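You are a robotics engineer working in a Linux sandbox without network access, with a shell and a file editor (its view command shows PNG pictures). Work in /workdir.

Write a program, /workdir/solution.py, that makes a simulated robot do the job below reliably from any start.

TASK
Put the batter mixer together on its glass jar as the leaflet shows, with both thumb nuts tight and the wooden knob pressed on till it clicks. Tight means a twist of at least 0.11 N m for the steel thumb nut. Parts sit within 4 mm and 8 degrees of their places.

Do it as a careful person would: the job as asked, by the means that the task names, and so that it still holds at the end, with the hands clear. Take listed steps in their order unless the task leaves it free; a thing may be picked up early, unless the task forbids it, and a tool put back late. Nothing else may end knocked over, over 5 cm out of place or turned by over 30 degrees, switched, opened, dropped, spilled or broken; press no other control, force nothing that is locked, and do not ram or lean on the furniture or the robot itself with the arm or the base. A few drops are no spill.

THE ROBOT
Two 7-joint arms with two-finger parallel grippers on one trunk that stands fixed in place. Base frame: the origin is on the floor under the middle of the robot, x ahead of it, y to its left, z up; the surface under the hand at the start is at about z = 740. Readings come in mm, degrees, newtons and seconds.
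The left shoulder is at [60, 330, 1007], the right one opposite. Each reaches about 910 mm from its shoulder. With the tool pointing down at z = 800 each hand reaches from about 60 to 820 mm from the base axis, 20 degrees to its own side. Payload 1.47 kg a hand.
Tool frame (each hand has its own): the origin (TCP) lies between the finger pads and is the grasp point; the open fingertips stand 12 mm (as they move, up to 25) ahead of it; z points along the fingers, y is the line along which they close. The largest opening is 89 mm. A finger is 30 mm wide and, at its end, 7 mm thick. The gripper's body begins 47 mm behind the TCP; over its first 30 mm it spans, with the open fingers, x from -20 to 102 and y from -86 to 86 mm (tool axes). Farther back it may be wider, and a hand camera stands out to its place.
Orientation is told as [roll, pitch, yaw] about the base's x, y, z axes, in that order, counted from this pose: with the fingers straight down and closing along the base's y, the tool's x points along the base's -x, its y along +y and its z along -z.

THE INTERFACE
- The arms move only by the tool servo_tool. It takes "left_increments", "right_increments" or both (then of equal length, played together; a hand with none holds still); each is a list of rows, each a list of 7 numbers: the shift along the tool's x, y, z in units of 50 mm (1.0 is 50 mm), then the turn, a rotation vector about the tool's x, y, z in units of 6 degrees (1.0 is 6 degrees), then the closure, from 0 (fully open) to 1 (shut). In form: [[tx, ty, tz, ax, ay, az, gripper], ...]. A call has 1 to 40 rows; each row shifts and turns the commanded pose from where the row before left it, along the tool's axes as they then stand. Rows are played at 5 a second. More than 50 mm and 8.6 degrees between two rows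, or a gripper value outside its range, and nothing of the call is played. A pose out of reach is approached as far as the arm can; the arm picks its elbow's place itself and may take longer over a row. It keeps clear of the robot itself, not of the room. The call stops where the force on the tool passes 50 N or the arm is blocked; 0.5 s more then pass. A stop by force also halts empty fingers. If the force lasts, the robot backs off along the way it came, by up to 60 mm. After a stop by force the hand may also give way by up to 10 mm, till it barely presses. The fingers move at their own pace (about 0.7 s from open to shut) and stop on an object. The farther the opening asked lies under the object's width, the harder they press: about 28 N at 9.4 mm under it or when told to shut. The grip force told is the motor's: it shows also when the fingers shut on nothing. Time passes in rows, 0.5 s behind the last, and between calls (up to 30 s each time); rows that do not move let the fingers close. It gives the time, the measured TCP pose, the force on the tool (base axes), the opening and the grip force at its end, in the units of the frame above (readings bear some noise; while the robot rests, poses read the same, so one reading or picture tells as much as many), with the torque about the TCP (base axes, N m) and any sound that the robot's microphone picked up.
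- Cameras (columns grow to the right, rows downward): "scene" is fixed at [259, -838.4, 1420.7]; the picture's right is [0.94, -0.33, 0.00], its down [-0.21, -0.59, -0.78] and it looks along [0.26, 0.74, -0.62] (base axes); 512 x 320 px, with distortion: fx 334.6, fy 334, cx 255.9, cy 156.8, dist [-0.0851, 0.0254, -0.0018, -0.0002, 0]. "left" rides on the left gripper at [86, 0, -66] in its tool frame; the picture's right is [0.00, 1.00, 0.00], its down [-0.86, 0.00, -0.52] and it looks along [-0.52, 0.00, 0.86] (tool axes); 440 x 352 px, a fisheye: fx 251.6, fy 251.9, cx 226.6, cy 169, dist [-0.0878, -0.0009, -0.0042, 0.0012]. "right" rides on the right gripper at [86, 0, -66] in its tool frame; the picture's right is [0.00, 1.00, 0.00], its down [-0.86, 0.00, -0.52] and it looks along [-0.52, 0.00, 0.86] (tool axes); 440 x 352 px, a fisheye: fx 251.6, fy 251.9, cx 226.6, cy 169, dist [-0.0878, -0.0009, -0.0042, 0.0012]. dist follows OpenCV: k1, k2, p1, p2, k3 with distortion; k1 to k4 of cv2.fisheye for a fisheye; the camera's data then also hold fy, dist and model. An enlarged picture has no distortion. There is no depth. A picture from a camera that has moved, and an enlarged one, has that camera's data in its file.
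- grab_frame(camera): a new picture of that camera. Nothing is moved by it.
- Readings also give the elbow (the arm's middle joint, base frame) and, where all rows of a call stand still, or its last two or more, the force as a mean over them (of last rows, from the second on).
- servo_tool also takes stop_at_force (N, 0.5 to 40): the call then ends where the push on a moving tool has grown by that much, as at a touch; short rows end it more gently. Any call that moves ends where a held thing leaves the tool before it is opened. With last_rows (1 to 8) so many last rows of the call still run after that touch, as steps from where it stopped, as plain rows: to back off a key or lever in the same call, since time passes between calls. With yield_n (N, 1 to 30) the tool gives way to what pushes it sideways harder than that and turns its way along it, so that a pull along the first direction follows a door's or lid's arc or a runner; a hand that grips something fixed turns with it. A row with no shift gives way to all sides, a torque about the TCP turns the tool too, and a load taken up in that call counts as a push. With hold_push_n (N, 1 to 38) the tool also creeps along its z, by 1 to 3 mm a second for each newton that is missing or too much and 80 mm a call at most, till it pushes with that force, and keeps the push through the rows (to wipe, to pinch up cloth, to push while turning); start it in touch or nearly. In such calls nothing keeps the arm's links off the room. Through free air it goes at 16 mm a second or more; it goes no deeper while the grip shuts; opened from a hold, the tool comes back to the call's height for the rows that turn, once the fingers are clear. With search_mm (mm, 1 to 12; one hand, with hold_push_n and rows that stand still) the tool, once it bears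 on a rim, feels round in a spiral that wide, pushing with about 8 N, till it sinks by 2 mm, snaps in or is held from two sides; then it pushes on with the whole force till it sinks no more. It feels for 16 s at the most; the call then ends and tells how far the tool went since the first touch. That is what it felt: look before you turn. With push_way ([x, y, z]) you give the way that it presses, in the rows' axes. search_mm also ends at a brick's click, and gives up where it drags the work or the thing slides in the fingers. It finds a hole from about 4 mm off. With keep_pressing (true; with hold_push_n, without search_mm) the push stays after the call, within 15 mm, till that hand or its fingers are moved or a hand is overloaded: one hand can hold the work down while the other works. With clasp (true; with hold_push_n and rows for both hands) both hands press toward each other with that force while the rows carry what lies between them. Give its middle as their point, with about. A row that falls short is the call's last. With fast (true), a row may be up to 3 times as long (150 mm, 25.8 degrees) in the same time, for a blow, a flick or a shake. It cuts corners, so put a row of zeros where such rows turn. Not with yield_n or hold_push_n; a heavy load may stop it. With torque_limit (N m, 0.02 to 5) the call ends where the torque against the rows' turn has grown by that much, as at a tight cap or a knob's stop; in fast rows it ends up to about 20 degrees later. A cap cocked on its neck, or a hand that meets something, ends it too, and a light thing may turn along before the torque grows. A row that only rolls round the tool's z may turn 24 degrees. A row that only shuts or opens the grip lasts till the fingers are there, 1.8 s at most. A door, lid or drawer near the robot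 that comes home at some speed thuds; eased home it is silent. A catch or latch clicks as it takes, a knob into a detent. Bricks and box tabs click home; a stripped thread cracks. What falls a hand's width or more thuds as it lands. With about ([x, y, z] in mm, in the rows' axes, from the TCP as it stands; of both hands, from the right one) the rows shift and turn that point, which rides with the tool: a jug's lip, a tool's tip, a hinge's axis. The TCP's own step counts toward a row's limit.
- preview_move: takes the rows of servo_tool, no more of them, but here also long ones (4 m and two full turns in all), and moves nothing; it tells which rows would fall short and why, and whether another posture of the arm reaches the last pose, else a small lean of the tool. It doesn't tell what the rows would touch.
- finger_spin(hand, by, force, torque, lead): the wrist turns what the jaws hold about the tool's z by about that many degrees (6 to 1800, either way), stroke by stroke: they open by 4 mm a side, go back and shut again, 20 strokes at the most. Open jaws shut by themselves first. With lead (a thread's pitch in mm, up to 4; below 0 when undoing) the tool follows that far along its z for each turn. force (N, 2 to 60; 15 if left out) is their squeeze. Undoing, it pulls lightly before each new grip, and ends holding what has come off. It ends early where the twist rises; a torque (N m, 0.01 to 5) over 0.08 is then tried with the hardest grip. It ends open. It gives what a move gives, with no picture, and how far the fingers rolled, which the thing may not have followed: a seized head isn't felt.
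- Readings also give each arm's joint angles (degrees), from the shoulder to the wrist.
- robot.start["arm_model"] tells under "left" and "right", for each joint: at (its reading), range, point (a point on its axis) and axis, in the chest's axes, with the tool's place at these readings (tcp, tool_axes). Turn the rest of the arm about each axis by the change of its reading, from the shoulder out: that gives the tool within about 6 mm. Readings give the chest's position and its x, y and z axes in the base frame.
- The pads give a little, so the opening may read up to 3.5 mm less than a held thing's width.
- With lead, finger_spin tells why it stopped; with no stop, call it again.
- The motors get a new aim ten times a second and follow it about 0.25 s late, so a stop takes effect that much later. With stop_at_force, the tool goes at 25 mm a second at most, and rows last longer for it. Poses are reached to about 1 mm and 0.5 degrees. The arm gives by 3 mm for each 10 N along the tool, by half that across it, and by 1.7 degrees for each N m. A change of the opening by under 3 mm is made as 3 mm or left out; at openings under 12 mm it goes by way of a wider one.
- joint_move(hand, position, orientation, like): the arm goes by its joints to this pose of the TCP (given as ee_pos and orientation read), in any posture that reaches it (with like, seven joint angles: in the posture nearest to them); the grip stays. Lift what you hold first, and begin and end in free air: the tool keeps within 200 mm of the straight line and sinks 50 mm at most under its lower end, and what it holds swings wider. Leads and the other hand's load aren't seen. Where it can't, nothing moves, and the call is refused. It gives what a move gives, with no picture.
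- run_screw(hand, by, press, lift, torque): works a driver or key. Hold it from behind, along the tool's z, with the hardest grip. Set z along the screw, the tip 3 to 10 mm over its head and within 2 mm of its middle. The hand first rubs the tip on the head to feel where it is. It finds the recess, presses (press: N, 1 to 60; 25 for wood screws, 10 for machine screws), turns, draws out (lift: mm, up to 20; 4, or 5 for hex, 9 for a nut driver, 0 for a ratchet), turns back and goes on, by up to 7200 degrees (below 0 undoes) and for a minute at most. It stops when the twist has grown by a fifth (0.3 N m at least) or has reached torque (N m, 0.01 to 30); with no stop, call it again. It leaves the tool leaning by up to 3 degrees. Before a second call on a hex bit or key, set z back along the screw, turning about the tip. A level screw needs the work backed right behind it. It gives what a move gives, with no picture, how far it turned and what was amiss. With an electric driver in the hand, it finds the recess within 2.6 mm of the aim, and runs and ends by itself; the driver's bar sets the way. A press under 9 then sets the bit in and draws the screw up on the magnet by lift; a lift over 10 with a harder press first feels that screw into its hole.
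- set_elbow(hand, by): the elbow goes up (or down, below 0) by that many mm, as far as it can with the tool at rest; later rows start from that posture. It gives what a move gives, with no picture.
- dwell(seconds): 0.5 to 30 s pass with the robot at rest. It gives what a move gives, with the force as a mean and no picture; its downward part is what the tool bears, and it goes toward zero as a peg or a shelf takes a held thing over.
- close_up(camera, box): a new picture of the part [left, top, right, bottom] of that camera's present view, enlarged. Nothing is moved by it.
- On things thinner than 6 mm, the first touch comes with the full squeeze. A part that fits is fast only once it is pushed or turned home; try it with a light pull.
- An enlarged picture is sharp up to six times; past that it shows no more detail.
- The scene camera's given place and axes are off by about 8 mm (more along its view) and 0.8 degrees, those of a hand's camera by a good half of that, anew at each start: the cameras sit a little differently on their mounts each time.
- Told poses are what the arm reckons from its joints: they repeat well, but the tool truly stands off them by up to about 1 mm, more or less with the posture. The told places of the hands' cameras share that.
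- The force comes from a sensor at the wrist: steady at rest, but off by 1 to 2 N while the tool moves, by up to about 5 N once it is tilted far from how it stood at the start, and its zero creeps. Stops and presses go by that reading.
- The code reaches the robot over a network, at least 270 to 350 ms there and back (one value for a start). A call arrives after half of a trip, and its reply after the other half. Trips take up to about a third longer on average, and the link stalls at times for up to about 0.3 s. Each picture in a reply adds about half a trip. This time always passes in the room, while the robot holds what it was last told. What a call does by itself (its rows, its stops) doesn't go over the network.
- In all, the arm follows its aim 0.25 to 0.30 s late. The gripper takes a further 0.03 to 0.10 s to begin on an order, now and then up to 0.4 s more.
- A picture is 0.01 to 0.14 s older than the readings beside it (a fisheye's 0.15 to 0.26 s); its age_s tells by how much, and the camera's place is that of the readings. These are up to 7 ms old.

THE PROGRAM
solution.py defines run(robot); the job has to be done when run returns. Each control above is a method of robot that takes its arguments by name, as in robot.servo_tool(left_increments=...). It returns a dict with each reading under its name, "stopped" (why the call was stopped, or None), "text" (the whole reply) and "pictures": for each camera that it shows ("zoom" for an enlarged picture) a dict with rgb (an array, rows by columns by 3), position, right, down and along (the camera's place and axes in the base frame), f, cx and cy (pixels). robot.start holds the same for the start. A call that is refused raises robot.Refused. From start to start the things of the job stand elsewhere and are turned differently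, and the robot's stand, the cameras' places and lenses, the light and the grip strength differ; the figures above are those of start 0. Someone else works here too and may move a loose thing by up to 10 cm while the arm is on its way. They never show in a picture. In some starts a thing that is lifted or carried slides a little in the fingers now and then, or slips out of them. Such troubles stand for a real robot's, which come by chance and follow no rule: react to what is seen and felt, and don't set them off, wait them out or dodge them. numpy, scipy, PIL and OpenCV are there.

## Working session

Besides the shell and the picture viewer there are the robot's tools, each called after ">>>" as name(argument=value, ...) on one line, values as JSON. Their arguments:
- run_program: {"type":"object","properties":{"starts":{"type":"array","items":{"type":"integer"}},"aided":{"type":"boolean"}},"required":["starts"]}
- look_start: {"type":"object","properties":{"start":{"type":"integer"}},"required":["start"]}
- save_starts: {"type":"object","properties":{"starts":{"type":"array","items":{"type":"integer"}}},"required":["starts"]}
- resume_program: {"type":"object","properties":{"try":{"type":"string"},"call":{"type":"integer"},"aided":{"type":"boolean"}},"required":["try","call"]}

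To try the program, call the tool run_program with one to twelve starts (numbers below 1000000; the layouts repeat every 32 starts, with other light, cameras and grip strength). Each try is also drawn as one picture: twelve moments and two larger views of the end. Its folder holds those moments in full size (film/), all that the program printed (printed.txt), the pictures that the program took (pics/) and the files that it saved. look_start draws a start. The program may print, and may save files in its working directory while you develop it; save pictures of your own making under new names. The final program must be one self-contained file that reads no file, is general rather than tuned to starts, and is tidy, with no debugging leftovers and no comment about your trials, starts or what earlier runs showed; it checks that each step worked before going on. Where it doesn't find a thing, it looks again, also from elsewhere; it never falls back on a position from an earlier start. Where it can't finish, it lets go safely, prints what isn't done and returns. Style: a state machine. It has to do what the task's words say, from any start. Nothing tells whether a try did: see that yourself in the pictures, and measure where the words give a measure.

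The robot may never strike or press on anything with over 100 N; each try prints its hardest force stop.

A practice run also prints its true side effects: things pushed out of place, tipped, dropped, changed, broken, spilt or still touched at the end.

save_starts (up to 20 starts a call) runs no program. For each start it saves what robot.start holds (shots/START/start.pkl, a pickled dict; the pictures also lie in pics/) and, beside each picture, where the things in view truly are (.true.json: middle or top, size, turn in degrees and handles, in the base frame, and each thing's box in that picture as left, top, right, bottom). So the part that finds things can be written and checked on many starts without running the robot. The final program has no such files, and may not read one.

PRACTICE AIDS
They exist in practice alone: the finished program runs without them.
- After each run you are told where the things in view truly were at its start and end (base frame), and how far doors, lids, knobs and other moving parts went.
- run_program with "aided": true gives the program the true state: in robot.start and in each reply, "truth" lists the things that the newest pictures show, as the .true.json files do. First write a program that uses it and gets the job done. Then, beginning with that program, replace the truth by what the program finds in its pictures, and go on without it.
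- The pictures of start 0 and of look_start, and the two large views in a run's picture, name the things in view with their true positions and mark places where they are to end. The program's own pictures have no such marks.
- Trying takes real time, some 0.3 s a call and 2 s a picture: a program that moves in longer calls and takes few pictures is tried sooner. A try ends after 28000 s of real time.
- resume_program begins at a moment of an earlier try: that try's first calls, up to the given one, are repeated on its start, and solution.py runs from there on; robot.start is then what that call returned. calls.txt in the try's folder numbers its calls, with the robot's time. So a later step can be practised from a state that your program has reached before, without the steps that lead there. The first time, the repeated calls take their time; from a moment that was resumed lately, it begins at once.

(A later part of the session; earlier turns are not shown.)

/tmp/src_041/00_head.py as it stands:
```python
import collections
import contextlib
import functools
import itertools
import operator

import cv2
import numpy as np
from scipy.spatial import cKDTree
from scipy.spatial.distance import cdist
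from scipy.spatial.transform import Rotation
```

```bash
cd /workdir; cat src/00_head.py src/10_geometry.py; cat dev/load.py; cat dev/ed.py; grep -n '!!' runs/044_start*/log.txt | cut -c1-220
```

```text
import collections
import contextlib
import copy
import functools
import itertools
import operator

import cv2
import numpy as np
from scipy.spatial import cKDTree
from scipy.spatial.distance import cdist
from scipy.spatial.transform import Rotation


# ---------------------------------------------------------------- geometry

X, Y, Z = np.eye(3)
QUARTERS = (0, 90, 180, 270)
first = operator.itemgetter(0)


def unit(v):
    v = np.asarray(v, float)
    return v / (np.linalg.norm(v, axis=-1, keepdims=True) + 1e-12)


def norm(v):
    return float(np.linalg.norm(v))


def turn(axis, degrees):
    """Rotation matrix about an axis."""
    return cv2.Rodrigues(unit(axis) * np.radians(degrees))[0]


def rotvec(R):
    """Rotation vector of a matrix, in degrees."""
    return Rotation.from_matrix(R).as_rotvec(degrees=True)


def pose(p=(0, 0, 0), R=np.eye(3)):
    T = np.eye(4)
    T[:3, :3], T[:3, 3] = R, p
    return T


def inv(T):
    return pose(-T[:3, :3].T @ T[:3, 3], T[:3, :3].T)


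def apply(T, points):
    return np.asarray(points, float) @ T[:3, :3].T + T[:3, 3]


def shifted(T, by):
    return pose(T[:3, 3] + by, T[:3, :3])


def frame(z, x=X):
    """Rotation with this z axis and its x axis as near to x as can be."""
    z = unit(z)
    y = np.cross(z, x)
    y = unit(y if norm(y) > 1e-6 else np.cross(z, np.roll(x, 1)))
    return np.column_stack([np.cross(y, z), y, z])


def heading(degrees):
    return np.array([np.cos(np.radians(degrees)), np.sin(np.radians(degrees)), 0.0])


def bearing(v):
    return float(np.degrees(np.arctan2(v[1], v[0])))


def angle(a, b):
    return float(np.degrees(np.arccos(np.clip(unit(a) @ unit(b), -1, 1))))


def wrap(degrees, period=360.0):
    return (degrees + period / 2) % period - period / 2


def downward(side, lean=0.0):
    """Tool pointing down, its camera towards the bearing `side` and its fingers leaning that way."""
    return frame(-Z, heading(side)) @ turn(Y, lean)


def levelled(T):
    """A pose brought down to the floor and stood upright."""
    return pose([*T[:2, 3], 0], turn(Z, bearing(T[:3, 0])))


def turn_between(A, B):
    """Degrees by which two poses are turned against each other."""
    return float(np.degrees(np.arccos(np.clip(((A[:3, :3] * B[:3, :3]).sum() - 1) / 2, -1, 1))))


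def between(A, B, count):
    """Poses in equal steps along the straight way from A, ending with B."""
    shift, spin = B[:3, 3] - A[:3, 3], rotvec(A[:3, :3].T @ B[:3, :3])
    return [pose(A[:3, 3] + share * shift, A[:3, :3] @ turn(spin, share * norm(spin)))
            for share in np.arange(1, count + 1) / count]


import glob,pickle,time,json,os,sys
for _f in sorted(glob.glob('/workdir/src/*.py')): exec(compile(open(_f).read(),_f,'exec'),globals())
np.set_printoptions(precision=2,suppress=True,linewidth=170)
def truth(s):
    seen={}
    for c in ['scene','left','right']:
        for t in json.load(open(f'/workdir/shots/{s%32}/pics/000_{c}.true.json'))['things']:
            seen[(t['name'],tuple(t['centre']))]=t
    return list(seen.values())
def sheet(name,ims,n=4):
    ims=list(ims)
    while len(ims)%n: ims.append(ims[0]*0)
    cv2.imwrite(name,np.vstack([np.hstack(ims[i:i+n]) for i in range(0,len(ims),n)])[:,:,::-1])
def mkview(name,pic,told,cam,scr):
    p=dict(pic);p['rgb']=cv2.imdecode(p['rgb'],1);p.update(position=told[:3,3],right=told[:3,0],down=told[:3,1],along=told[:3,2])
    return View(p,name,told,inv(told)@cam,[(kit()[n].shape if n in kit() else finger_shape(),at) for n,at in scr])
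def rundir(run):
    return f'/workdir/runs/{run}' if os.path.isdir(f'/workdir/runs/{run}') else sorted(glob.glob(f'/workdir/runs/{run}*'))[-1]
def loadfit(run,n):
    run=rundir(run)
    f,who,V,kind,x,a,k,score,T=pickle.load(open(f'{run}/fit/{n:03d}.pkl','rb'))
    return [mkview(*v) for v in V],kit()[kind],(Prior(*x) if isinstance(x,tuple) else x),a,score,T
def dots(v,shape,T,z=2,col=(255,0,0),im=None):
    im=cv2.resize(v.rgb,None,fx=z,fy=z,interpolation=cv2.INTER_CUBIC) if im is None else im
    for u in v.visible(shape,T)[1]: cv2.circle(im,tuple(np.round((u+.5)*z-.5).astype(int)),1,col,-1)
    return im
def loadstate(run,name):
    run=rundir(run)
    job=Job.__new__(Job);link=Link.__new__(Link)
    class U(pickle.Unpickler):
        def persistent_load(self,i):
            return {'kind':lambda:kit()[i[1]],'step':lambda:[s for s in STEPS if s.label==i[1]][0],'link':lambda:link,'job':lambda:job,'cls':lambda:globals()[i[1]]}[i[0]]()
    n,d,reply,_=U(open(f'{run}/state/{name}.pkl','rb')).load()
    job.__dict__.update(d);link.reply=reply
    job.world.__dict__.setdefault('bumps',[]);job.__dict__.setdefault('site',None);job.__dict__.setdefault('gauged',None);job.__dict__.setdefault('parked',0)
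    for a in job.arms:
        a.__dict__.setdefault('zeros',np.zeros(7));a.__dict__.setdefault('shunned',[]);a.__dict__.setdefault('stuck',False);a.chain.__dict__.setdefault('column',balls(a.chain.shoulder - 270 * Z, a.chain.shoulder, 110, 5))
    return job
def sub(f,a,b,n=1):
    f=F(f);s=open(f).read(); assert a in s,(f,a); open(f,'w').write(s.replace(a,b,n))
def cut(f,a,b,new=''):
    f=F(f);s=open(f).read(); i=s.index(a); j=s.index(b,i) if b else len(s); open(f,'w').write(s[:i]+new+s[j:])
def F(f):
    import glob
    return f if '/' in f else glob.glob(f'/workdir/src/*{f}.py')[0]
runs/044_start75/log.txt:78:!!  ['plan'] no grasp reaches the beater
runs/044_start75/log.txt:85:!!  ['plan'] no grasp reaches the beater
runs/044_start75/log.txt:100:!!  ['plan', 'shove'] the beater was hemmed in and had to be pushed aside
runs/044_start75/log.txt:124:!!  ['plan', 'shove'] the beater was hemmed in and had to be pushed aside
runs/044_start76/log.txt:177:!!  ['plan'] no grasp reaches the brass gear
runs/044_start77/log.txt:80:!!  ['pick', 'take'] the fingers met something beside the beater
runs/044_start77/log.txt:139:!!  ['fit', 'go', 'go', '<genexpr>', '<genexpr>', 'leg', 'line', 'line', 'call'] the plate slipped out of the fingers
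runs/044_start77/log.txt:206:!!  ['plan'] no grasp reaches the brass gear
runs/044_start77/log.txt:354:!!  ['tighten', 'screw_down'] the thumb nut sticks before it is down
runs/044_start77/log.txt:398:!!  ['choose'] no knob was found
runs/044_start78/log.txt:189:!!  ['fit', 'go', 'go', '<genexpr>', '<genexpr>', 'leg', 'line', 'line', 'call'] the brass gear slipped out of the fingers
runs/044_start78/log.txt:210:!!  ['pick', 'line', 'line', 'call'] the brass gear slipped out of the fingers
runs/044_start78/log.txt:330:!!  ['find', 'refute'] the thumb nut is not where it seemed to be
runs/044_start84/log.txt:201:!!  ['fit'] the brass gear does not go on
runs/044_start84/log.txt:334:!!  ['tighten', 'screw_down'] the open jaws do not go over the thumb nut
runs/044_start84/log.txt:412:!!  ['gauge', 'inspect', 'use', 'go', 'go'] the right hand did not get where it was sent
```

```bash
cd /workdir; sed -n 185,225p runs/044_start84/log.txt | cut -c1-260; echo ......; sed -n 318,350p runs/044_start84/log.txt | cut -c1-260; echo .....; sed -n 398,420p runs/044_start84/log.txt | cut -c1-300
```

```text
   #331 servo_tool right {'stop_at_force': 5} pos [391.8 -98.1 918.4] F [-0.8  0.9  0.6] M [-0.1  -0.06 -0.02] gap 22.4 stop=stopped in row 8 (right hand): the force on the tool changed by as much as was asked; the commanded pose now lies on the row's line, as
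   #333 servo_tool right {'stop_at_force': 5} pos [391.2 -99.4 918.7] F [-1.1  0.9  0.6] M [-0.1  -0.12  0.01] gap 22.4 stop=stopped in row 5 (right hand): the force on the tool changed by as much as was asked; the commanded pose now lies on the row's line, as
   #335 servo_tool right {'stop_at_force': 5} pos [391.2 -98.2 918.6] F [-1.2  0.9  1. ] M [-0.08 -0.1   0.01] gap 22.4 stop=stopped in row 5 (right hand): the force on the tool changed by as much as was asked; the commanded pose now lies on the row's line, as
   #337 servo_tool right {'stop_at_force': 5} pos [390.1 -97.7 918.5] F [-0.9  0.8  1. ] M [-0.06 -0.07 -0.01] gap 22.4 stop=stopped in row 5 (right hand): the force on the tool changed by as much as was asked; the commanded pose now lies on the row's line, as
   #339 servo_tool right {'stop_at_force': 5} pos [390.1 -99.5 918.6] F [-1.   0.9  0.7] M [-0.09 -0.11 -0.01] gap 22.4 stop=stopped in row 5 (right hand): the force on the tool changed by as much as was asked; the commanded pose now lies on the row's line, as
   #341 servo_tool right {'stop_at_force': 5} pos [390.1 -99.4 918.6] F [-1.   1.1  0.5] M [-0.13 -0.1  -0.03] gap 22.4 stop=stopped in row 5 (right hand): the force on the tool changed by as much as was asked; the commanded pose now lies on the row's line, as
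   #343 servo_tool right {'stop_at_force': 5} pos [ 391.  -100.1  918.6] F [-1.1  1.   0.6] M [-0.11 -0.13  0.01] gap 22.4 stop=stopped in row 6 (right hand): the force on the tool changed by as much as was asked; the commanded pose now lies on the row's line,
   #345 servo_tool right {'stop_at_force': 5} pos [392.2 -97.4 918.4] F [-0.8  0.8  0.6] M [-0.08 -0.08 -0.01] gap 22.4 stop=stopped in row 5 (right hand): the force on the tool changed by as much as was asked; the commanded pose now lies on the row's line, as
   #347 servo_tool right {'stop_at_force': 5} pos [391.3 -98.  918.3] F [-1.   0.8  0.6] M [-0.1  -0.09 -0.02] gap 22.4 stop=stopped in row 5 (right hand): the force on the tool changed by as much as was asked; the commanded pose now lies on the row's line, as
   #349 servo_tool right {'stop_at_force': 5} pos [390.2 -98.4 918.3] F [-1.1  0.9  0.6] M [-0.06 -0.1   0.  ] gap 22.4 stop=stopped in row 6 (right hand): the force on the tool changed by as much as was asked; the commanded pose now lies on the row's line, as
   #351 servo_tool right {'stop_at_force': 5} pos [389.3 -97.4 918.3] F [-1.   0.6  0.6] M [-0.07 -0.11  0.01] gap 22.4 stop=stopped in row 6 (right hand): the force on the tool changed by as much as was asked; the commanded pose now lies on the row's line, as
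   #353 servo_tool right {'stop_at_force': 5} pos [ 389.6 -100.1  918.3] F [-1.   1.   0.6] M [-0.1 -0.1  0. ] gap 22.4 stop=stopped in row 6 (right hand): the force on the tool changed by as much as was asked; the commanded pose now lies on the row's line, as
   #354 off right [-1.01  0.2  -0.4 ] 0.7 at [ 390.77 -100.99  921.16] [] 
   #355 servo_tool right {'stop_at_force': 5} pos [ 389.2 -100.1  918.4] F [-1.   1.1  0.9] M [-0.05 -0.09  0.01] gap 22.4 stop=stopped in row 5 (right hand): the force on the tool changed by as much as was asked; the commanded pose now lies on the row's line,
   #357 servo_tool right {'stop_at_force': 5} pos [ 392.1 -101.1  918.3] F [-1.2  0.7  0.8] M [-0.05 -0.11  0.01] gap 22.4 stop=stopped in row 6 (right hand): the force on the tool changed by as much as was asked; the commanded pose now lies on the row's line,
   #359 servo_tool right {'stop_at_force': 5} pos [391.9 -98.9 918.3] F [-1.1  0.8  0.8] M [-0.08 -0.13  0.01] gap 22.4 stop=stopped in row 6 (right hand): the force on the tool changed by as much as was asked; the commanded pose now lies on the row's line, as
!!  ['fit'] the brass gear does not go on
== #360 t=882 real=1178 brass gear 2: choose
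== #360 t=882 real=1178 brass gear 2: fit
== #360 t=882 real=1178 brass gear 2: gauge
  fit74 locate_base r plate a=0.66 core [415.81 -78.92 867.95] tilt 0.0 yaw -90.0 d [-1.13  0.05 -0.13] r [-0.01  0.06 -0.31]
  fit75 locate r beater a=0.43 core [ 399.38 -105.39  823.64] tilt 0.1 yaw -1.0 d [-0.25 -0.43 -0.3 ] r [ 0.06 -0.03 -1.15]
== #366 t=889 real=1189 brass gear 2: fit
  fit76 glance r plate a=0.62 core [416.39 -79.35 868.05] tilt 0.2 yaw -90.0 d [0.43 0.57 0.11] r [ 0.14  0.05 -0.06]
  fit77 held r brass gear a=0.62 core [ 399.61 -106.31  902.09] d [ 0.03 -0.02 -0.27] r [-0.01 -1.63  0.05]
   #375 servo_tool right {'stop_at_force': 5} pos [391.8 -98.1 918.6] F [-0.9  0.7  1.1] M [-0.06 -0.08  0.  ] gap 22.4 stop=stopped in row 7 (right hand): the force on the tool changed by as much as was asked; the commanded pose now lies on the row's line, as
   #377 servo_tool right {'stop_at_force': 5} pos [392.9 -99.3 901.1] F [-1.2  0.6  0.8] M [-0.06 -0.08  0.01] gap 22.4 stop=stopped in row 16 (right hand): the force on the tool changed by as much as was asked; the commanded pose now lies on the row's line, a
== #379 t=916 real=1225 brass gear 2: check
  fit78 locate_base r plate a=0.69 core [415.08 -78.95 868.11] tilt 0.0 yaw -90.6 d [ 0.03 -0.74  0.16] r [-0.01 -0.02 -0.62]
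  fit79 locate r brass gear a=0.75 core [ 398.09 -103.81  874.21] tilt 0.3 yaw -0.6 d [-0.28  1.5   0.1 ] r [-0.04  0.26  0.98]
== #386 t=925 real=1236 red gear: choose
== #386 t=925 real=1236 red gear: find
   #388 joint_move right {'hand': 'right'} pos [ 255.9 -458.3  978.4] F [ 0.4  0.8 -0.9] M [0.01 0.1  0.09] gap 88.8 stop=None []
  fit80 identify r red gear a=0.68 core [ 214.69 -393.14  757.46] tilt 22.9 yaw -177.5
== #392 t=942 real=1260 red gear: plan
  plan right cost 9.1 gcost 4.2 tilt 26 side -21 pitch 45 g [-11.64   6.72  46.92] room 30.0 open 11 102.8s
== #392 t=942 real=1363 red gear: gauge
   #394 joint_move right {'hand': 'right'} pos [ 411.   -79.3 1085.9] F [-0.1  0.5 -0.4] M [-0.08  0.01  0.  ] gap 88.8 stop=None []
  fit81 locate_base r plate a=0.67 core [415.11 -78.86 868.21] tilt 0.0 yaw -90.6 d [-0.09  0.04  0.1 ] r [-0.02 -0.04 -0.  ]
== #399 t=989 real=1410 red gear: plan
  plan right cost 9.4 gcost 4.2 tilt 26 side -21 pitch 45 g [-11.64   6.72  46.92] room 30.0 open 11 13.5s
......
   #583 servo_tool right {'stop_at_force': 5} pos [ 424.7 -128.2  922. ] F [-0.6  0.   0.3] M [-0.02 -0.07  0.  ] gap 26.0 stop=stopped in row 13 (right hand): the force on the tool changed by as much as was asked; the commanded pose now lies on the row's line
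== #585 t=1543 real=2558 thumb nut 2: check
  fit116 locate_base r bridged plate a=0.77 core [415.71 -79.   868.08] tilt 0.1 yaw -89.1 d [-0.37  0.2  -0.33] r [-0.04 -0.01  0.01]
  fit117 locate r thumb nut a=0.79 core [ 425.19 -128.64  903.35] tilt 0.7 yaw -59.1 d [-0.35 -0.19  2.76] r [ 0.22 -0.67 -0.06]
== #592 t=1550 real=2565 thumb nut 2: tighten
   #595 servo_tool right {'stop_at_force': 10} pos [416.7 -18.4 934.3] F [-2.1 -0.1  0.8] M [0.08 0.   0.25] gap 0.0 stop=None []
   #599 servo_tool right {'stop_at_force': 5} pos [417.  -17.  920.4] F [-2.9  0.   4.6] M [0.07 0.02 0.24] gap 0.0 stop=None []
   #600 off right [-0.28  0.09  3.04] 0.5 at [417.72 -17.67 917.45] [] 
   #601 off right [-0.18  0.09  3.72] 0.5 at [417.72 -17.67 916.77] [] 
   #602 off right [-0.19  0.19  4.3 ] 0.7 at [417.72 -17.67 916.09] [] 
   #604 joint_move left {'hand': 'left'} pos [ 425.1 -129.3 1002.3] F [0.6 0.  1.3] M [0.05 0.11 0.  ] gap 37.2 stop=None []
   #607 off left [-0.91 -0.09 -1.07] 0.7 at [ 425.62 -128.66  940.2 ] [] 
   #609 servo_tool left {'stop_at_force': 5} pos [ 425.7 -128.5  931.4] F [0.5 0.  1.3] M [0.04 0.1  0.01] gap 37.2 stop=None []
   #609 off left [-0.55 -0.26  6.18] 0.4 at [ 426.04 -128.41  925.18] [] 
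   #610 off left [  0.05  -0.17 -15.26] 0.3 at [ 426.04 -128.41  968.62] ['left hand out of reach, approached as far as the arm can: row 5 (row 5: the arm would meet the other arm; short by 5.0 mm and 0.0 degrees)'] [  1.4  74.7 103.2  83.2 -75.8 104.4  43.4]
   #611 off right [ 16.99 -29.71  -4.12] 0.2 at [381.97  41.77 941.79] ['right hand out of reach, approached as far as the arm can: row 11 (row 11: the arm would meet the other arm; short by 5.0 mm and 0.0 degrees)'] [ 70.5  43.6   1.5  86.5 -57.1 116.  140.5]
!!  ['tighten', 'screw_down'] the open jaws do not go over the thumb nut
== #611 t=1596 real=2645 thumb nut 2: choose
== #611 t=1596 real=2645 thumb nut 2: check
   #611 blocked right no free way for the right arm from [398.95  12.06 937.67] to [ 400.   -561.13 1100.  ] [ 0.  0. -1.] [1. 0. 0.]
   #612 off left [ -0.5   -0.09 -15.41] 0.2 at [ 426.19 -128.48  953.46] [] [  0.8  75.6 102.   84.6 -76.2 103.   43.8]
   #614 joint_move left {'hand': 'left'} pos [ 400.3  560.9 1100.3] F [0.7 0.  1.3] M [0.04 0.12 0.02] gap 37.2 stop=None []
   #615 off right [ 17.69 -30.05  -3.91] 0.1 at [399.05  12.06 937.77] [] [ 68.1  40.1   0.7  93.4 -58.  112.2 142. ]
   #617 joint_move right {'hand': 'right'} pos [ 400.4 -561.  1100. ] F [0.1 0.3 0.6] M [-0.06  0.01 -0.03] gap 0.0 stop=None []
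   #619 off left [-3.23 -1.08  2.74] 0.3 at [ 429.34  -78.01 1027.48] [] 
  fit118 locate_base l bridged plate a=0.76 core [415.36 -78.62 867.58] tilt 0.3 yaw -89.1 d [-0.39 -0.34 -0.5 ] r [-0.22 -0.11  0.02]
  fit119 locate l thumb nut a=0.78 core [ 424.93 -128.44  902.89] tilt 0.6 yaw -59.0 d [-0.16 -0.38  2.81] r [ 0.07 -0.55  0.06]
== #624 t=1629 real=2676 thumb nut 2: tighten
   #625 off left [ 0.18 -1.43  1.26] 0.2 at [ 400.    560.87 1100.  ] [] 
   #626 joint_move right {'hand': 'right'} pos [ 381.3   42.1 1028.9] F [-2.1 -0.3  0.9] M [0.1  0.02 0.25] gap 0.0 stop=None []
   #628 servo_tool right {'stop_at_force': 10} pos [416.9 -17.2 933.1] F [-2.2 -0.2  0.9] M [0.11 0.02 0.27] gap 0.0 stop=None []
   #632 servo_tool right {'stop_at_force': 5} pos [416.2 -17.  920.1] F [-2.7 -0.5  4.1] M [0.07 0.01 0.25] gap 0.0 stop=None []
   #633 off right [0.3  0.22 3.76] 0.6 at [416.65 -17.46 916.87] [] 
.....
   #728 blocked right no free way for the right arm from [ 267.81 -278.75  850.35] to [ 260.67 -204.29  808.7 ] [-0.   -0.89 -0.45] [-0.   -0.45  0.89]
   #730 joint_move right {'hand': 'right'} pos [ 408.7  -81.1 1178.9] F [-1.6  0.2  0.2] M [-0.04 -0.21 -0.08] gap 88.8 stop=None []
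   #731 joint_move right {'hand': 'right'} pos [ 181.2 -140.  1103.5] F [-2.4  0.1  1.1] M [ 0.1  -0.1   0.24] gap 88.8 stop=None []
  fit135 identify r knob a=0.74 core [ 260.81 -277.91  764.29] tilt 79.9 yaw 76.2
  fit136 identify r stand a=0.26 core [ 263.88 -272.84  765.73] tilt 7.9 yaw -0.8
== #734 t=2060 real=3792 knob: plan
  plan left cost 6.4 gcost 1.6 tilt 35 side -123 pitch 45 g [16.17  0.   33.69] room 30.0 open 11 7.2s
== #734 t=2060 real=3799 knob: gauge
   #735 off right [  1.18  -0.04 -93.88] 0.1 at [ 207.04 -186.35 1103.06] ["right hand out of reach, approached as far as the arm can: row 7 (row 7: the arm would meet the robot's body; short by 21.0 mm and 0.0 degrees)"] [  -8.9   59.3  113.8  133.8  -37.4  145.7 -163.1]
   #736 off right [ -0.    0.1 -93.9] 0.0 at [ 208.22 -186.38 1102.97] ["right hand out of reach, approached as far as the arm can: row 1 (row 1: the arm would meet the robot's body; short by 23.0 mm and 0.0 degrees)"] [  -8.8   59.3  113.7  133.8  -37.5  145.7 -163. ]
   #736 blocked right the right hand did not get where it was sent from [ 208.22 -186.28 1009.07] to [ 400.   -561.13 1100.  ] [ 0.  0. -1.] [1. 0. 0.]
   #737 off right [  0.    0.  -93.9] 0.0 at [ 208.22 -186.28 1102.97] ["right hand out of reach, approached as far as the arm can: row 1 (row 1: the arm would meet the robot's body; short by 23.0 mm and 0.0 degrees)"] [  -8.8   59.3  113.7  133.8  -37.5  145.7 -163. ]
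   #738 off right [  0.    0.  -93.9] 0.0 at [ 208.22 -186.28 1102.97] ["right hand out of reach, approached as far as the arm can: row 1 (row 1: the arm would meet the robot's body; short by 23.0 mm and 0.0 degrees)"] [  -8.8   59.3  113.7  133.8  -37.5  145.7 -163. ]
   #738 blocked right the right hand did not get where it was sent from [ 208.22 -186.28 1009.07] to [ 400.   -561.13 1100.  ] [ 0.  0. -1.] [1. 0. 0.]
!!  ['gauge', 'inspect', 'use', 'go', 'go'] the right hand did not get where it was sent
== #738 t=2080 real=3824 knob: choose
== #738 t=2080 real=3824 knob: find
   #740 joint_move right {'hand': 'right'} pos [ 261. -239. 1101.] F [-2.  -0.1  0.4] M [ 0.04 -0.27  0.14] gap 88.8 stop=None []
   #744 joint_move right {'hand': 'right'} pos [ 334.6 -278.1 1013.4] F [-0.6  0.   0.1] M [ 0.01 -0.06 -0.04] gap 88.8 stop=None []
  fit137 identify r knob a=0.74 core [ 260.8  -278.07  764.33] tilt 80.0 yaw 78.6
  fit138 identify r stand a=0.16 core [ 263.69 -272.97  765.71] tilt 6.6 yaw -1.8
== #747 t=2107 real=3858 knob: plan
  plan left cost 6.3 gcost 1.6 tilt 35 side -123 pitch 45 g [16.17  0.   33.69] room 30.0 open 11 2.5s
```

```bash
cd /workdir; sed -n 335,375p runs/044_start77/log.txt | cut -c1-260; echo ......; sed -n 392,460p runs/044_start77/log.txt | cut -c1-260
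```

```text
   #639 joint_move left {'hand': 'left'} pos [ 565.3   65.5 1020.1] F [-0.3 -0.1  0. ] M [ 0.02 -0.02  0.01] gap 88.9 stop=None []
  fit131 locate_base l bridged plate a=0.73 core [566.25  18.99 867.34] tilt 0.3 yaw -89.5 d [ 0.61  0.02 -0.21] r [ 0.1  -0.07  0.38]
  fit132 locate l thumb nut a=0.76 core [575.63 -30.46 903.02] tilt 0.4 yaw 30.5 d [0.33 0.32 3.18] r [-0.28  0.31 -0.28]
== #641 t=1686 real=2592 thumb nut 2: tighten
   #643 joint_move left {'hand': 'left'} pos [ 595.5  148.7 1028.4] F [-2.4  0.5  1.6] M [ 0.26 -0.07  0.4 ] gap 0.0 stop=None []
   #645 servo_tool left {'stop_at_force': 10} pos [577.9  81.5 933.9] F [-2.3  0.6  1.6] M [ 0.26 -0.07  0.39] gap 0.0 stop=None []
   #649 servo_tool left {'stop_at_force': 5} pos [577.9  80.6 920.4] F [-2.8  1.1  4.3] M [ 0.23 -0.06  0.41] gap 0.0 stop=None []
   #650 off left [0.47 0.12 3.83] 0.2 at [577.8   80.34 916.52] [] 
   #651 off left [0.57 0.02 5.01] 0.2 at [577.8   80.34 915.34] [] 
   #652 off left [0.57 0.02 5.77] 0.3 at [577.8   80.34 914.48] [] 
   #659 servo_tool right {'stop_at_force': 5} pos [576.3 -31.1 922.9] F [-0.1 -0.4  0.9] M [0.07 0.   0.  ] gap 36.7 stop=None []
   #663 finger_spin right {'hand': 'right', 'by': 780, 'lead': 1.0, 'torque': 0.2} pos [575.7 -31.  921.6] F [ 0.  -0.4  0.8] M [0.05 0.01 0.  ] gap 40.7 stop=None ['fingers rolled: 780.0']
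  fit133 screw_down r thumb nut a=0.68 core [575.39 -30.65 902.1 ] tilt 0.2 yaw 61.2 d [-0.31 -0.05  1.09] r [-0.05 -0.38 30.66]
   #668 finger_spin right {'hand': 'right', 'by': 780, 'lead': 1.0, 'torque': 0.2} pos [574.9 -30.8 920.9] F [ 0.6 -0.2  0.7] M [ 0.02  0.08 -0.01] gap 40.7 stop=None ['fingers rolled: 780.0']
  fit134 screw_down r thumb nut a=0.71 core [574.25 -30.96 900.  ] tilt 0.3 yaw 60.7 d [-0.83  0.86 -0.1 ] r [ 0.41 -0.29 -0.43]
   #673 finger_spin right {'hand': 'right', 'by': 780, 'lead': 1.0, 'torque': 0.2} pos [573.  -31.1 919.2] F [0.5 0.1 0.7] M [-0.01  0.08 -0.01] gap 40.3 stop=the twist at the wrist rose to the torque asked for ['fingers rolled: 612.0']
  fit135 screw_down r thumb nut a=0.74 core [572.96 -30.9  898.76] tilt 0.3 yaw 73.6 d [-0.58  1.15  0.76] r [-0.42  0.22 12.87]
   #675 finger_spin right {'hand': 'right', 'by': -180, 'lead': -1.0, 'torque': 0.4} pos [574.  -31.7 918.9] F [ 0.5 -0.2  0.4] M [0.04 0.08 0.  ] gap 39.2 stop=None ['fingers rolled: -180.0']
   #677 off left [ 0.19 -1.41  5.48] 0.8 at [595.09 148.67 941.07] [] 
!!  ['tighten', 'screw_down'] the thumb nut sticks before it is down
== #677 t=1935 real=3273 thumb nut 2: choose
== #677 t=1935 real=3273 thumb nut 2: check
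   #678 off left [0.7  0.16 2.93] 0.4 at [ 400.    561.04 1100.  ] [] 
   #681 joint_move right {'hand': 'right'} pos [ 574.    32.1 1026.9] F [ 0.7 -0.1  0.5] M [0.   0.12 0.02] gap 88.9 stop=None []
  fit136 locate_base r bridged plate a=0.72 core [565.14  19.26 868.42] tilt 0.2 yaw -90.4 d [-0.28 -1.1   1.09] r [-0.46 -0.02 -0.95]
  fit137 locate r thumb nut a=0.71 core [573.92 -30.97 898.1 ] tilt 0.3 yaw 73.4 d [-0.17 -0.12 -2.82] r [-0.04  0.34  0.75]
== #686 t=1950 real=3292 thumb nut 2: tighten
   #689 servo_tool left {'stop_at_force': 10} pos [573.8  80.8 934.9] F [-3.   0.1  1.7] M [ 0.3  -0.01  0.49] gap 0.0 stop=None []
   #693 servo_tool left {'stop_at_force': 5} pos [574.5  81.2 919.7] F [-3.1  0.   1.8] M [ 0.3  -0.02  0.51] gap 0.0 stop=None []
   #694 off left [-1.4  -0.58  1.09] 0.4 at [576.03  81.78 916.42] [] 
   #695 off left [-1.4  -0.58  3.1 ] 0.6 at [576.03  81.78 914.4 ] [] 
   #696 off left [-1.3  -0.58  4.39] 0.7 at [576.03  81.78 913.12] [] 
   #697 off left [-1.3  -0.58  5.33] 0.8 at [576.03  81.78 912.18] [] 
   #699 off right [ 0.85 -0.09 -2.43] 0.5 at [573.91 -31.   963.37] [] 
   #703 servo_tool right {'stop_at_force': 5} pos [574.1 -32.1 918.4] F [ 0.6 -0.3  0.7] M [ 0.05  0.08 -0.01] gap 36.7 stop=None []
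   #707 finger_spin right {'hand': 'right', 'by': 780, 'lead': 1.0, 'torque': 0.2} pos [574.3 -31.9 918. ] F [ 0.5 -0.5  0.5] M [ 0.08  0.07 -0.01] gap 40.3 stop=the twist at the wrist rose to the torque asked for ['fingers rolled: 179.0']
  fit138 screw_down r thumb nut a=0.78 core [573.85 -31.3  897.62] tilt 0.2 yaw 81.6 d [-0.33 -0.03  0.2 ] r [-0.2  -0.26  8.22]
== #710 t=2033 real=3494 thumb nut 2: check
   #711 off left [-1.6  -0.24 -2.17] 0.4 at [ 400.    561.04 1100.  ] [] 
  fit139 locate_base r bridged plate a=0.73 core [565.33  18.71 868.38] tilt 0.2 yaw -91.0 d [ 0.55  0.19 -0.04] r [ 0.01 -0.02 -0.52]
  fit140 locate r thumb nut a=0.74 core [573.47 -31.38 897.64] tilt 0.3 yaw 81.9 d [-0.02  0.11 -3.24] r [0.06 0.29 0.74]
......
  fit147 held r crank a=0.52 core [551.57  18.81 941.5 ] d [-0.06  0.04 -0.15] r [-0.02 -0.21  0.05]
   #748 servo_tool right {'stop_at_force': 5} pos [560.2  18.5 933.5] F [ 0.7 -0.1  1.1] M [0.06 0.11 0.  ] gap 22.0 stop=None []
== #750 t=2114 real=3635 crank: check
  fit148 locate_base r bridged plate a=0.66 core [565.41  19.19 867.97] tilt 0.1 yaw -91.1 d [-0.58  0.33 -0.26] r [ 0.22 -0.19 -0.21]
  fit149 locate r crank a=0.67 core [551.11  19.5  914.49] tilt 2.5 yaw 179.7 d [ 0.34 -0.01 -0.48] r [-0.15  2.53  0.19]
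== #757 t=2121 real=3650 knob: choose
!!  ['choose'] no knob was found
== #757 t=2121 real=3650 knob: survey
   #772 joint_move left {'hand': 'left'} pos [ 309.3  -88.6 1098.7] F [-0.2  0.1 -0.1] M [-0.01 -0.01  0.03] gap 88.9 stop=None []
   #779 off left [ 1.12  1.65 -1.82] 0.5 at [ 400.    561.04 1100.  ] [] 
  stock rails 569,-179; knob 677,-35; stand 655,275; stand 657,191; jar 565,19; beater 549,46; beater 548,-6; plate 565,19; brass gear 550,45; brass gear 549,-7; red gear 574,19; bridge 574,19; thumb nut 576,69; thumb nut 573,-31; crank 551,20 board [543.92  2
== #791 t=2183 real=3739 knob: choose
== #791 t=2183 real=3739 knob: find
  fit150 identify r knob a=0.62 core [676.1  -33.41 764.45] tilt 79.8 yaw 23.1
  fit151 identify r stand a=0.13 core [683.33 -33.05 766.89] tilt 10.5 yaw 1.8
== #800 t=2212 real=3774 knob: plan
  plan none 5.0s
  plan right cost 8.1 gcost 1.7 tilt 15 side -168 pitch 75 g [19.47  5.22 31.4 ] room 11.4 open 11 4.1s
== #800 t=2212 real=3783 knob: pick
   #802 off right [-1.04  1.58  0.4 ] 0.5 at [ 639.1   -98.84 1014.18] [] 
   #803 joint_move right {'hand': 'right'} pos [ 608.4  -85.3 1111.3] F [0.6 0.  0.9] M [-0.03  0.06  0.03] gap 36.4 stop=None []
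  fit152 take r knob a=0.55 core [676.31 -33.2  764.57] tilt 79.8 yaw -172.2 d [0.21 0.21 0.13] r [ 0.04 -0.01 -0.18]
   #809 servo_tool right {'stop_at_force': 6} pos [684.7 -38.3 784.8] F [ 0.7 -0.1  1.1] M [-0.02  0.08  0.03] gap 36.4 stop=None []
  fit153 held r knob a=0.53 core [677.37 -33.   809.38] d [-0.36 -0.01  0.02] r [-0.    0.05  0.07]
== #812 t=2247 real=3828 knob: park
   #814 joint_move right {'hand': 'right'} pos [ 436.9  -69.7 1033.9] F [ 0.8 -0.3  0.9] M [0.05 0.13 0.  ] gap 24.8 stop=None []
   #816 servo_tool right {'stop_at_force': 5} pos [438.  -69.7 810.8] F [ 0.7 -0.3  1.2] M [0.05 0.13 0.01] gap 24.8 stop=None []
   #817 servo_tool right {'stop_at_force': 5} pos [437.9 -69.7 785.7] F [ 0.3 -0.3  3.2] M [0.02 0.12 0.01] gap 24.8 stop=None []
== #819 t=2270 real=3873 knob: choose
== #819 t=2270 real=3873 knob: find
  fit154 identify r knob a=0.63 core [444.46 -70.05 764.05] tilt 80.8 yaw -163.0
  fit155 identify r stand a=0.17 core [436.95 -69.25 761.92] tilt 6.9 yaw -1.6
== #824 t=2278 real=3886 knob: plan
  plan left cost 6.7 gcost 1.7 tilt 36 side 0 pitch 45 g [16.88  0.   34.39] room 30.0 open 11 11.8s
== #824 t=2278 real=3898 knob: gauge
  fit156 locate_base l bridged plate a=0.68 core [565.72  17.75 867.73] tilt 0.1 yaw -91.0 d [ 1.42  0.33 -0.24] r [0.01 0.11 0.07]
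  fit157 locate l crank a=0.68 core [551.55  17.95 914.15] tilt 2.6 yaw 179.8 d [ 0.17 -0.   -0.59] r [0.12 2.55 0.1 ]
== #831 t=2308 real=3933 knob: plan
  plan left cost 6.6 gcost 1.7 tilt 36 side 0 pitch 45 g [16.88  0.   34.39] room 30.0 open 11 4.9s
== #831 t=2308 real=3938 knob: pick
  fit158 take l knob a=0.69 core [444.4  -70.74 763.88] tilt 80.7 yaw 0.7 d [-0.05 -0.69 -0.18] r [0.01 0.1  0.24]
   #838 servo_tool left {'stop_at_force': 6} pos [433.9 -70.7 783. ] F [-1.8 -0.6  0.6] M [ 0.09 -0.16  0.08] gap 36.0 stop=None []
  fit159 held l knob a=0.45 core [445.04 -71.56 807.71] d [0.22 0.09 0.52] r [-0.02  0.12  0.4 ]
== #841 t=2331 real=3971 knob: fit
  fit160 glance l bridged plate a=0.64 core [565.73  17.6  867.78] tilt 0.1 yaw -91.1 d [0.16 0.02 0.05] r [-0.14 -0.12 -0.06]
  fit161 held l knob a=0.56 core [527.53  17.79 965.69] d [-0.28  0.01  0.31] r [-0.   -0.49 -0.  ]
   #851 servo_tool left {'stop_at_force': 5} pos [536.7  33.7 953.9] F [-1.4  0.5  1.1] M [-0.05 -0.07  0.15] gap 24.8 stop=None []
== #853 t=2358 real=4028 knob: check
  fit162 locate_base l bridged plate a=0.67 core [565.94  17.91 867.98] tilt 0.1 yaw -91.0 d [-0.16  0.22  0.25] r [-0.02  0.09  0.03]
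  fit163 locate l knob a=0.69 core [527.83  18.51 939.25] tilt 2.8 yaw 58.0 d [ 0.24  0.41 -4.24] r [-2.44 -1.37 -1.77]
== #860 t=2368 real=4044 knob: press
   #863 off right [-1.99  0.05 -2.47] 0.3 at [ 527.05   18.54 1004.43] [] 
   #867 servo_tool right {'stop_at_force': 5} pos [527.7  18.4 980. ] F [ 0.6 -0.1  1.3] M [0.03 0.11 0.01] gap 0.0 stop=None []
   #868 off right [0.16 1.1  2.1 ] 0.4 at [527.09  18.39 976.45] [] 
   #869 off right [-0.74  1.    4.2 ] 0.5 at [527.09  18.39 973.45] [] 
   #870 off right [-0.94  1.6   6.4 ] 0.5 at [527.09  18.39 970.45] [] 
   #871 off right [-0.74  1.6   8.5 ] 0.6 at [527.09  18.39 967.45] [] [ 75.3  30.1 -50.8  86.4  23.9  74.5  21.9]
   #872 off right [-0.84  2.4  11.2 ] 0.7 at [527.09  18.39 964.45] [] [ 75.2  30.2 -50.6  86.3  23.9  74.5  21.9]
   #873 off right [-1.24  3.   13.49] 0.7 at [527.09  18.39 961.45] [] [ 76.1  30.7 -51.9  86.4  25.   74.6  21.5]
   #874 off right [-1.45  3.1  16.  ] 0.8 at [527.09  18.39 958.45] [] [ 76.2  30.6 -51.9  86.7  25.   74.2  21.4]
   #875 servo_tool right {} pos [525.9  21.5 973.9] F [-9.4 -0.6 25.8] M [-0.05  0.16  0.06] gap 0.0 stop=None ['heard: snap']
   #875 off right [-1.75  3.7  18.09] 1.0 at [527.09  18.39 955.45] [] [ 76.3  30.6 -51.9  86.9  25.   74.   21.4]
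== #876 t=2413 real=4209 knob: check
   #881 joint_move right {'hand': 'right'} pos [ 420.1  102.7 1028.8] F [0.5 0.2 0.5] M [ 0.05  0.09 -0.02] gap 88.9 stop=None []
  fit164 locate_base r bridged plate a=0.64 core [567.22  19.44 868.82] tilt 0.1 yaw -91.6 d [-1.54  1.24  0.85] r [ 0.08 -0.14 -0.57]
  fit165 locate r knob a=0.37 core [529.34  20.31 938.66] tilt 2.8 yaw 58.1 d [-0.1   0.46 -5.68] r [-2.12 -1.76  0.47]
== #885 t=2425 real=4229 end: choose
== #885 t=2425 real=4229 end: finish
```

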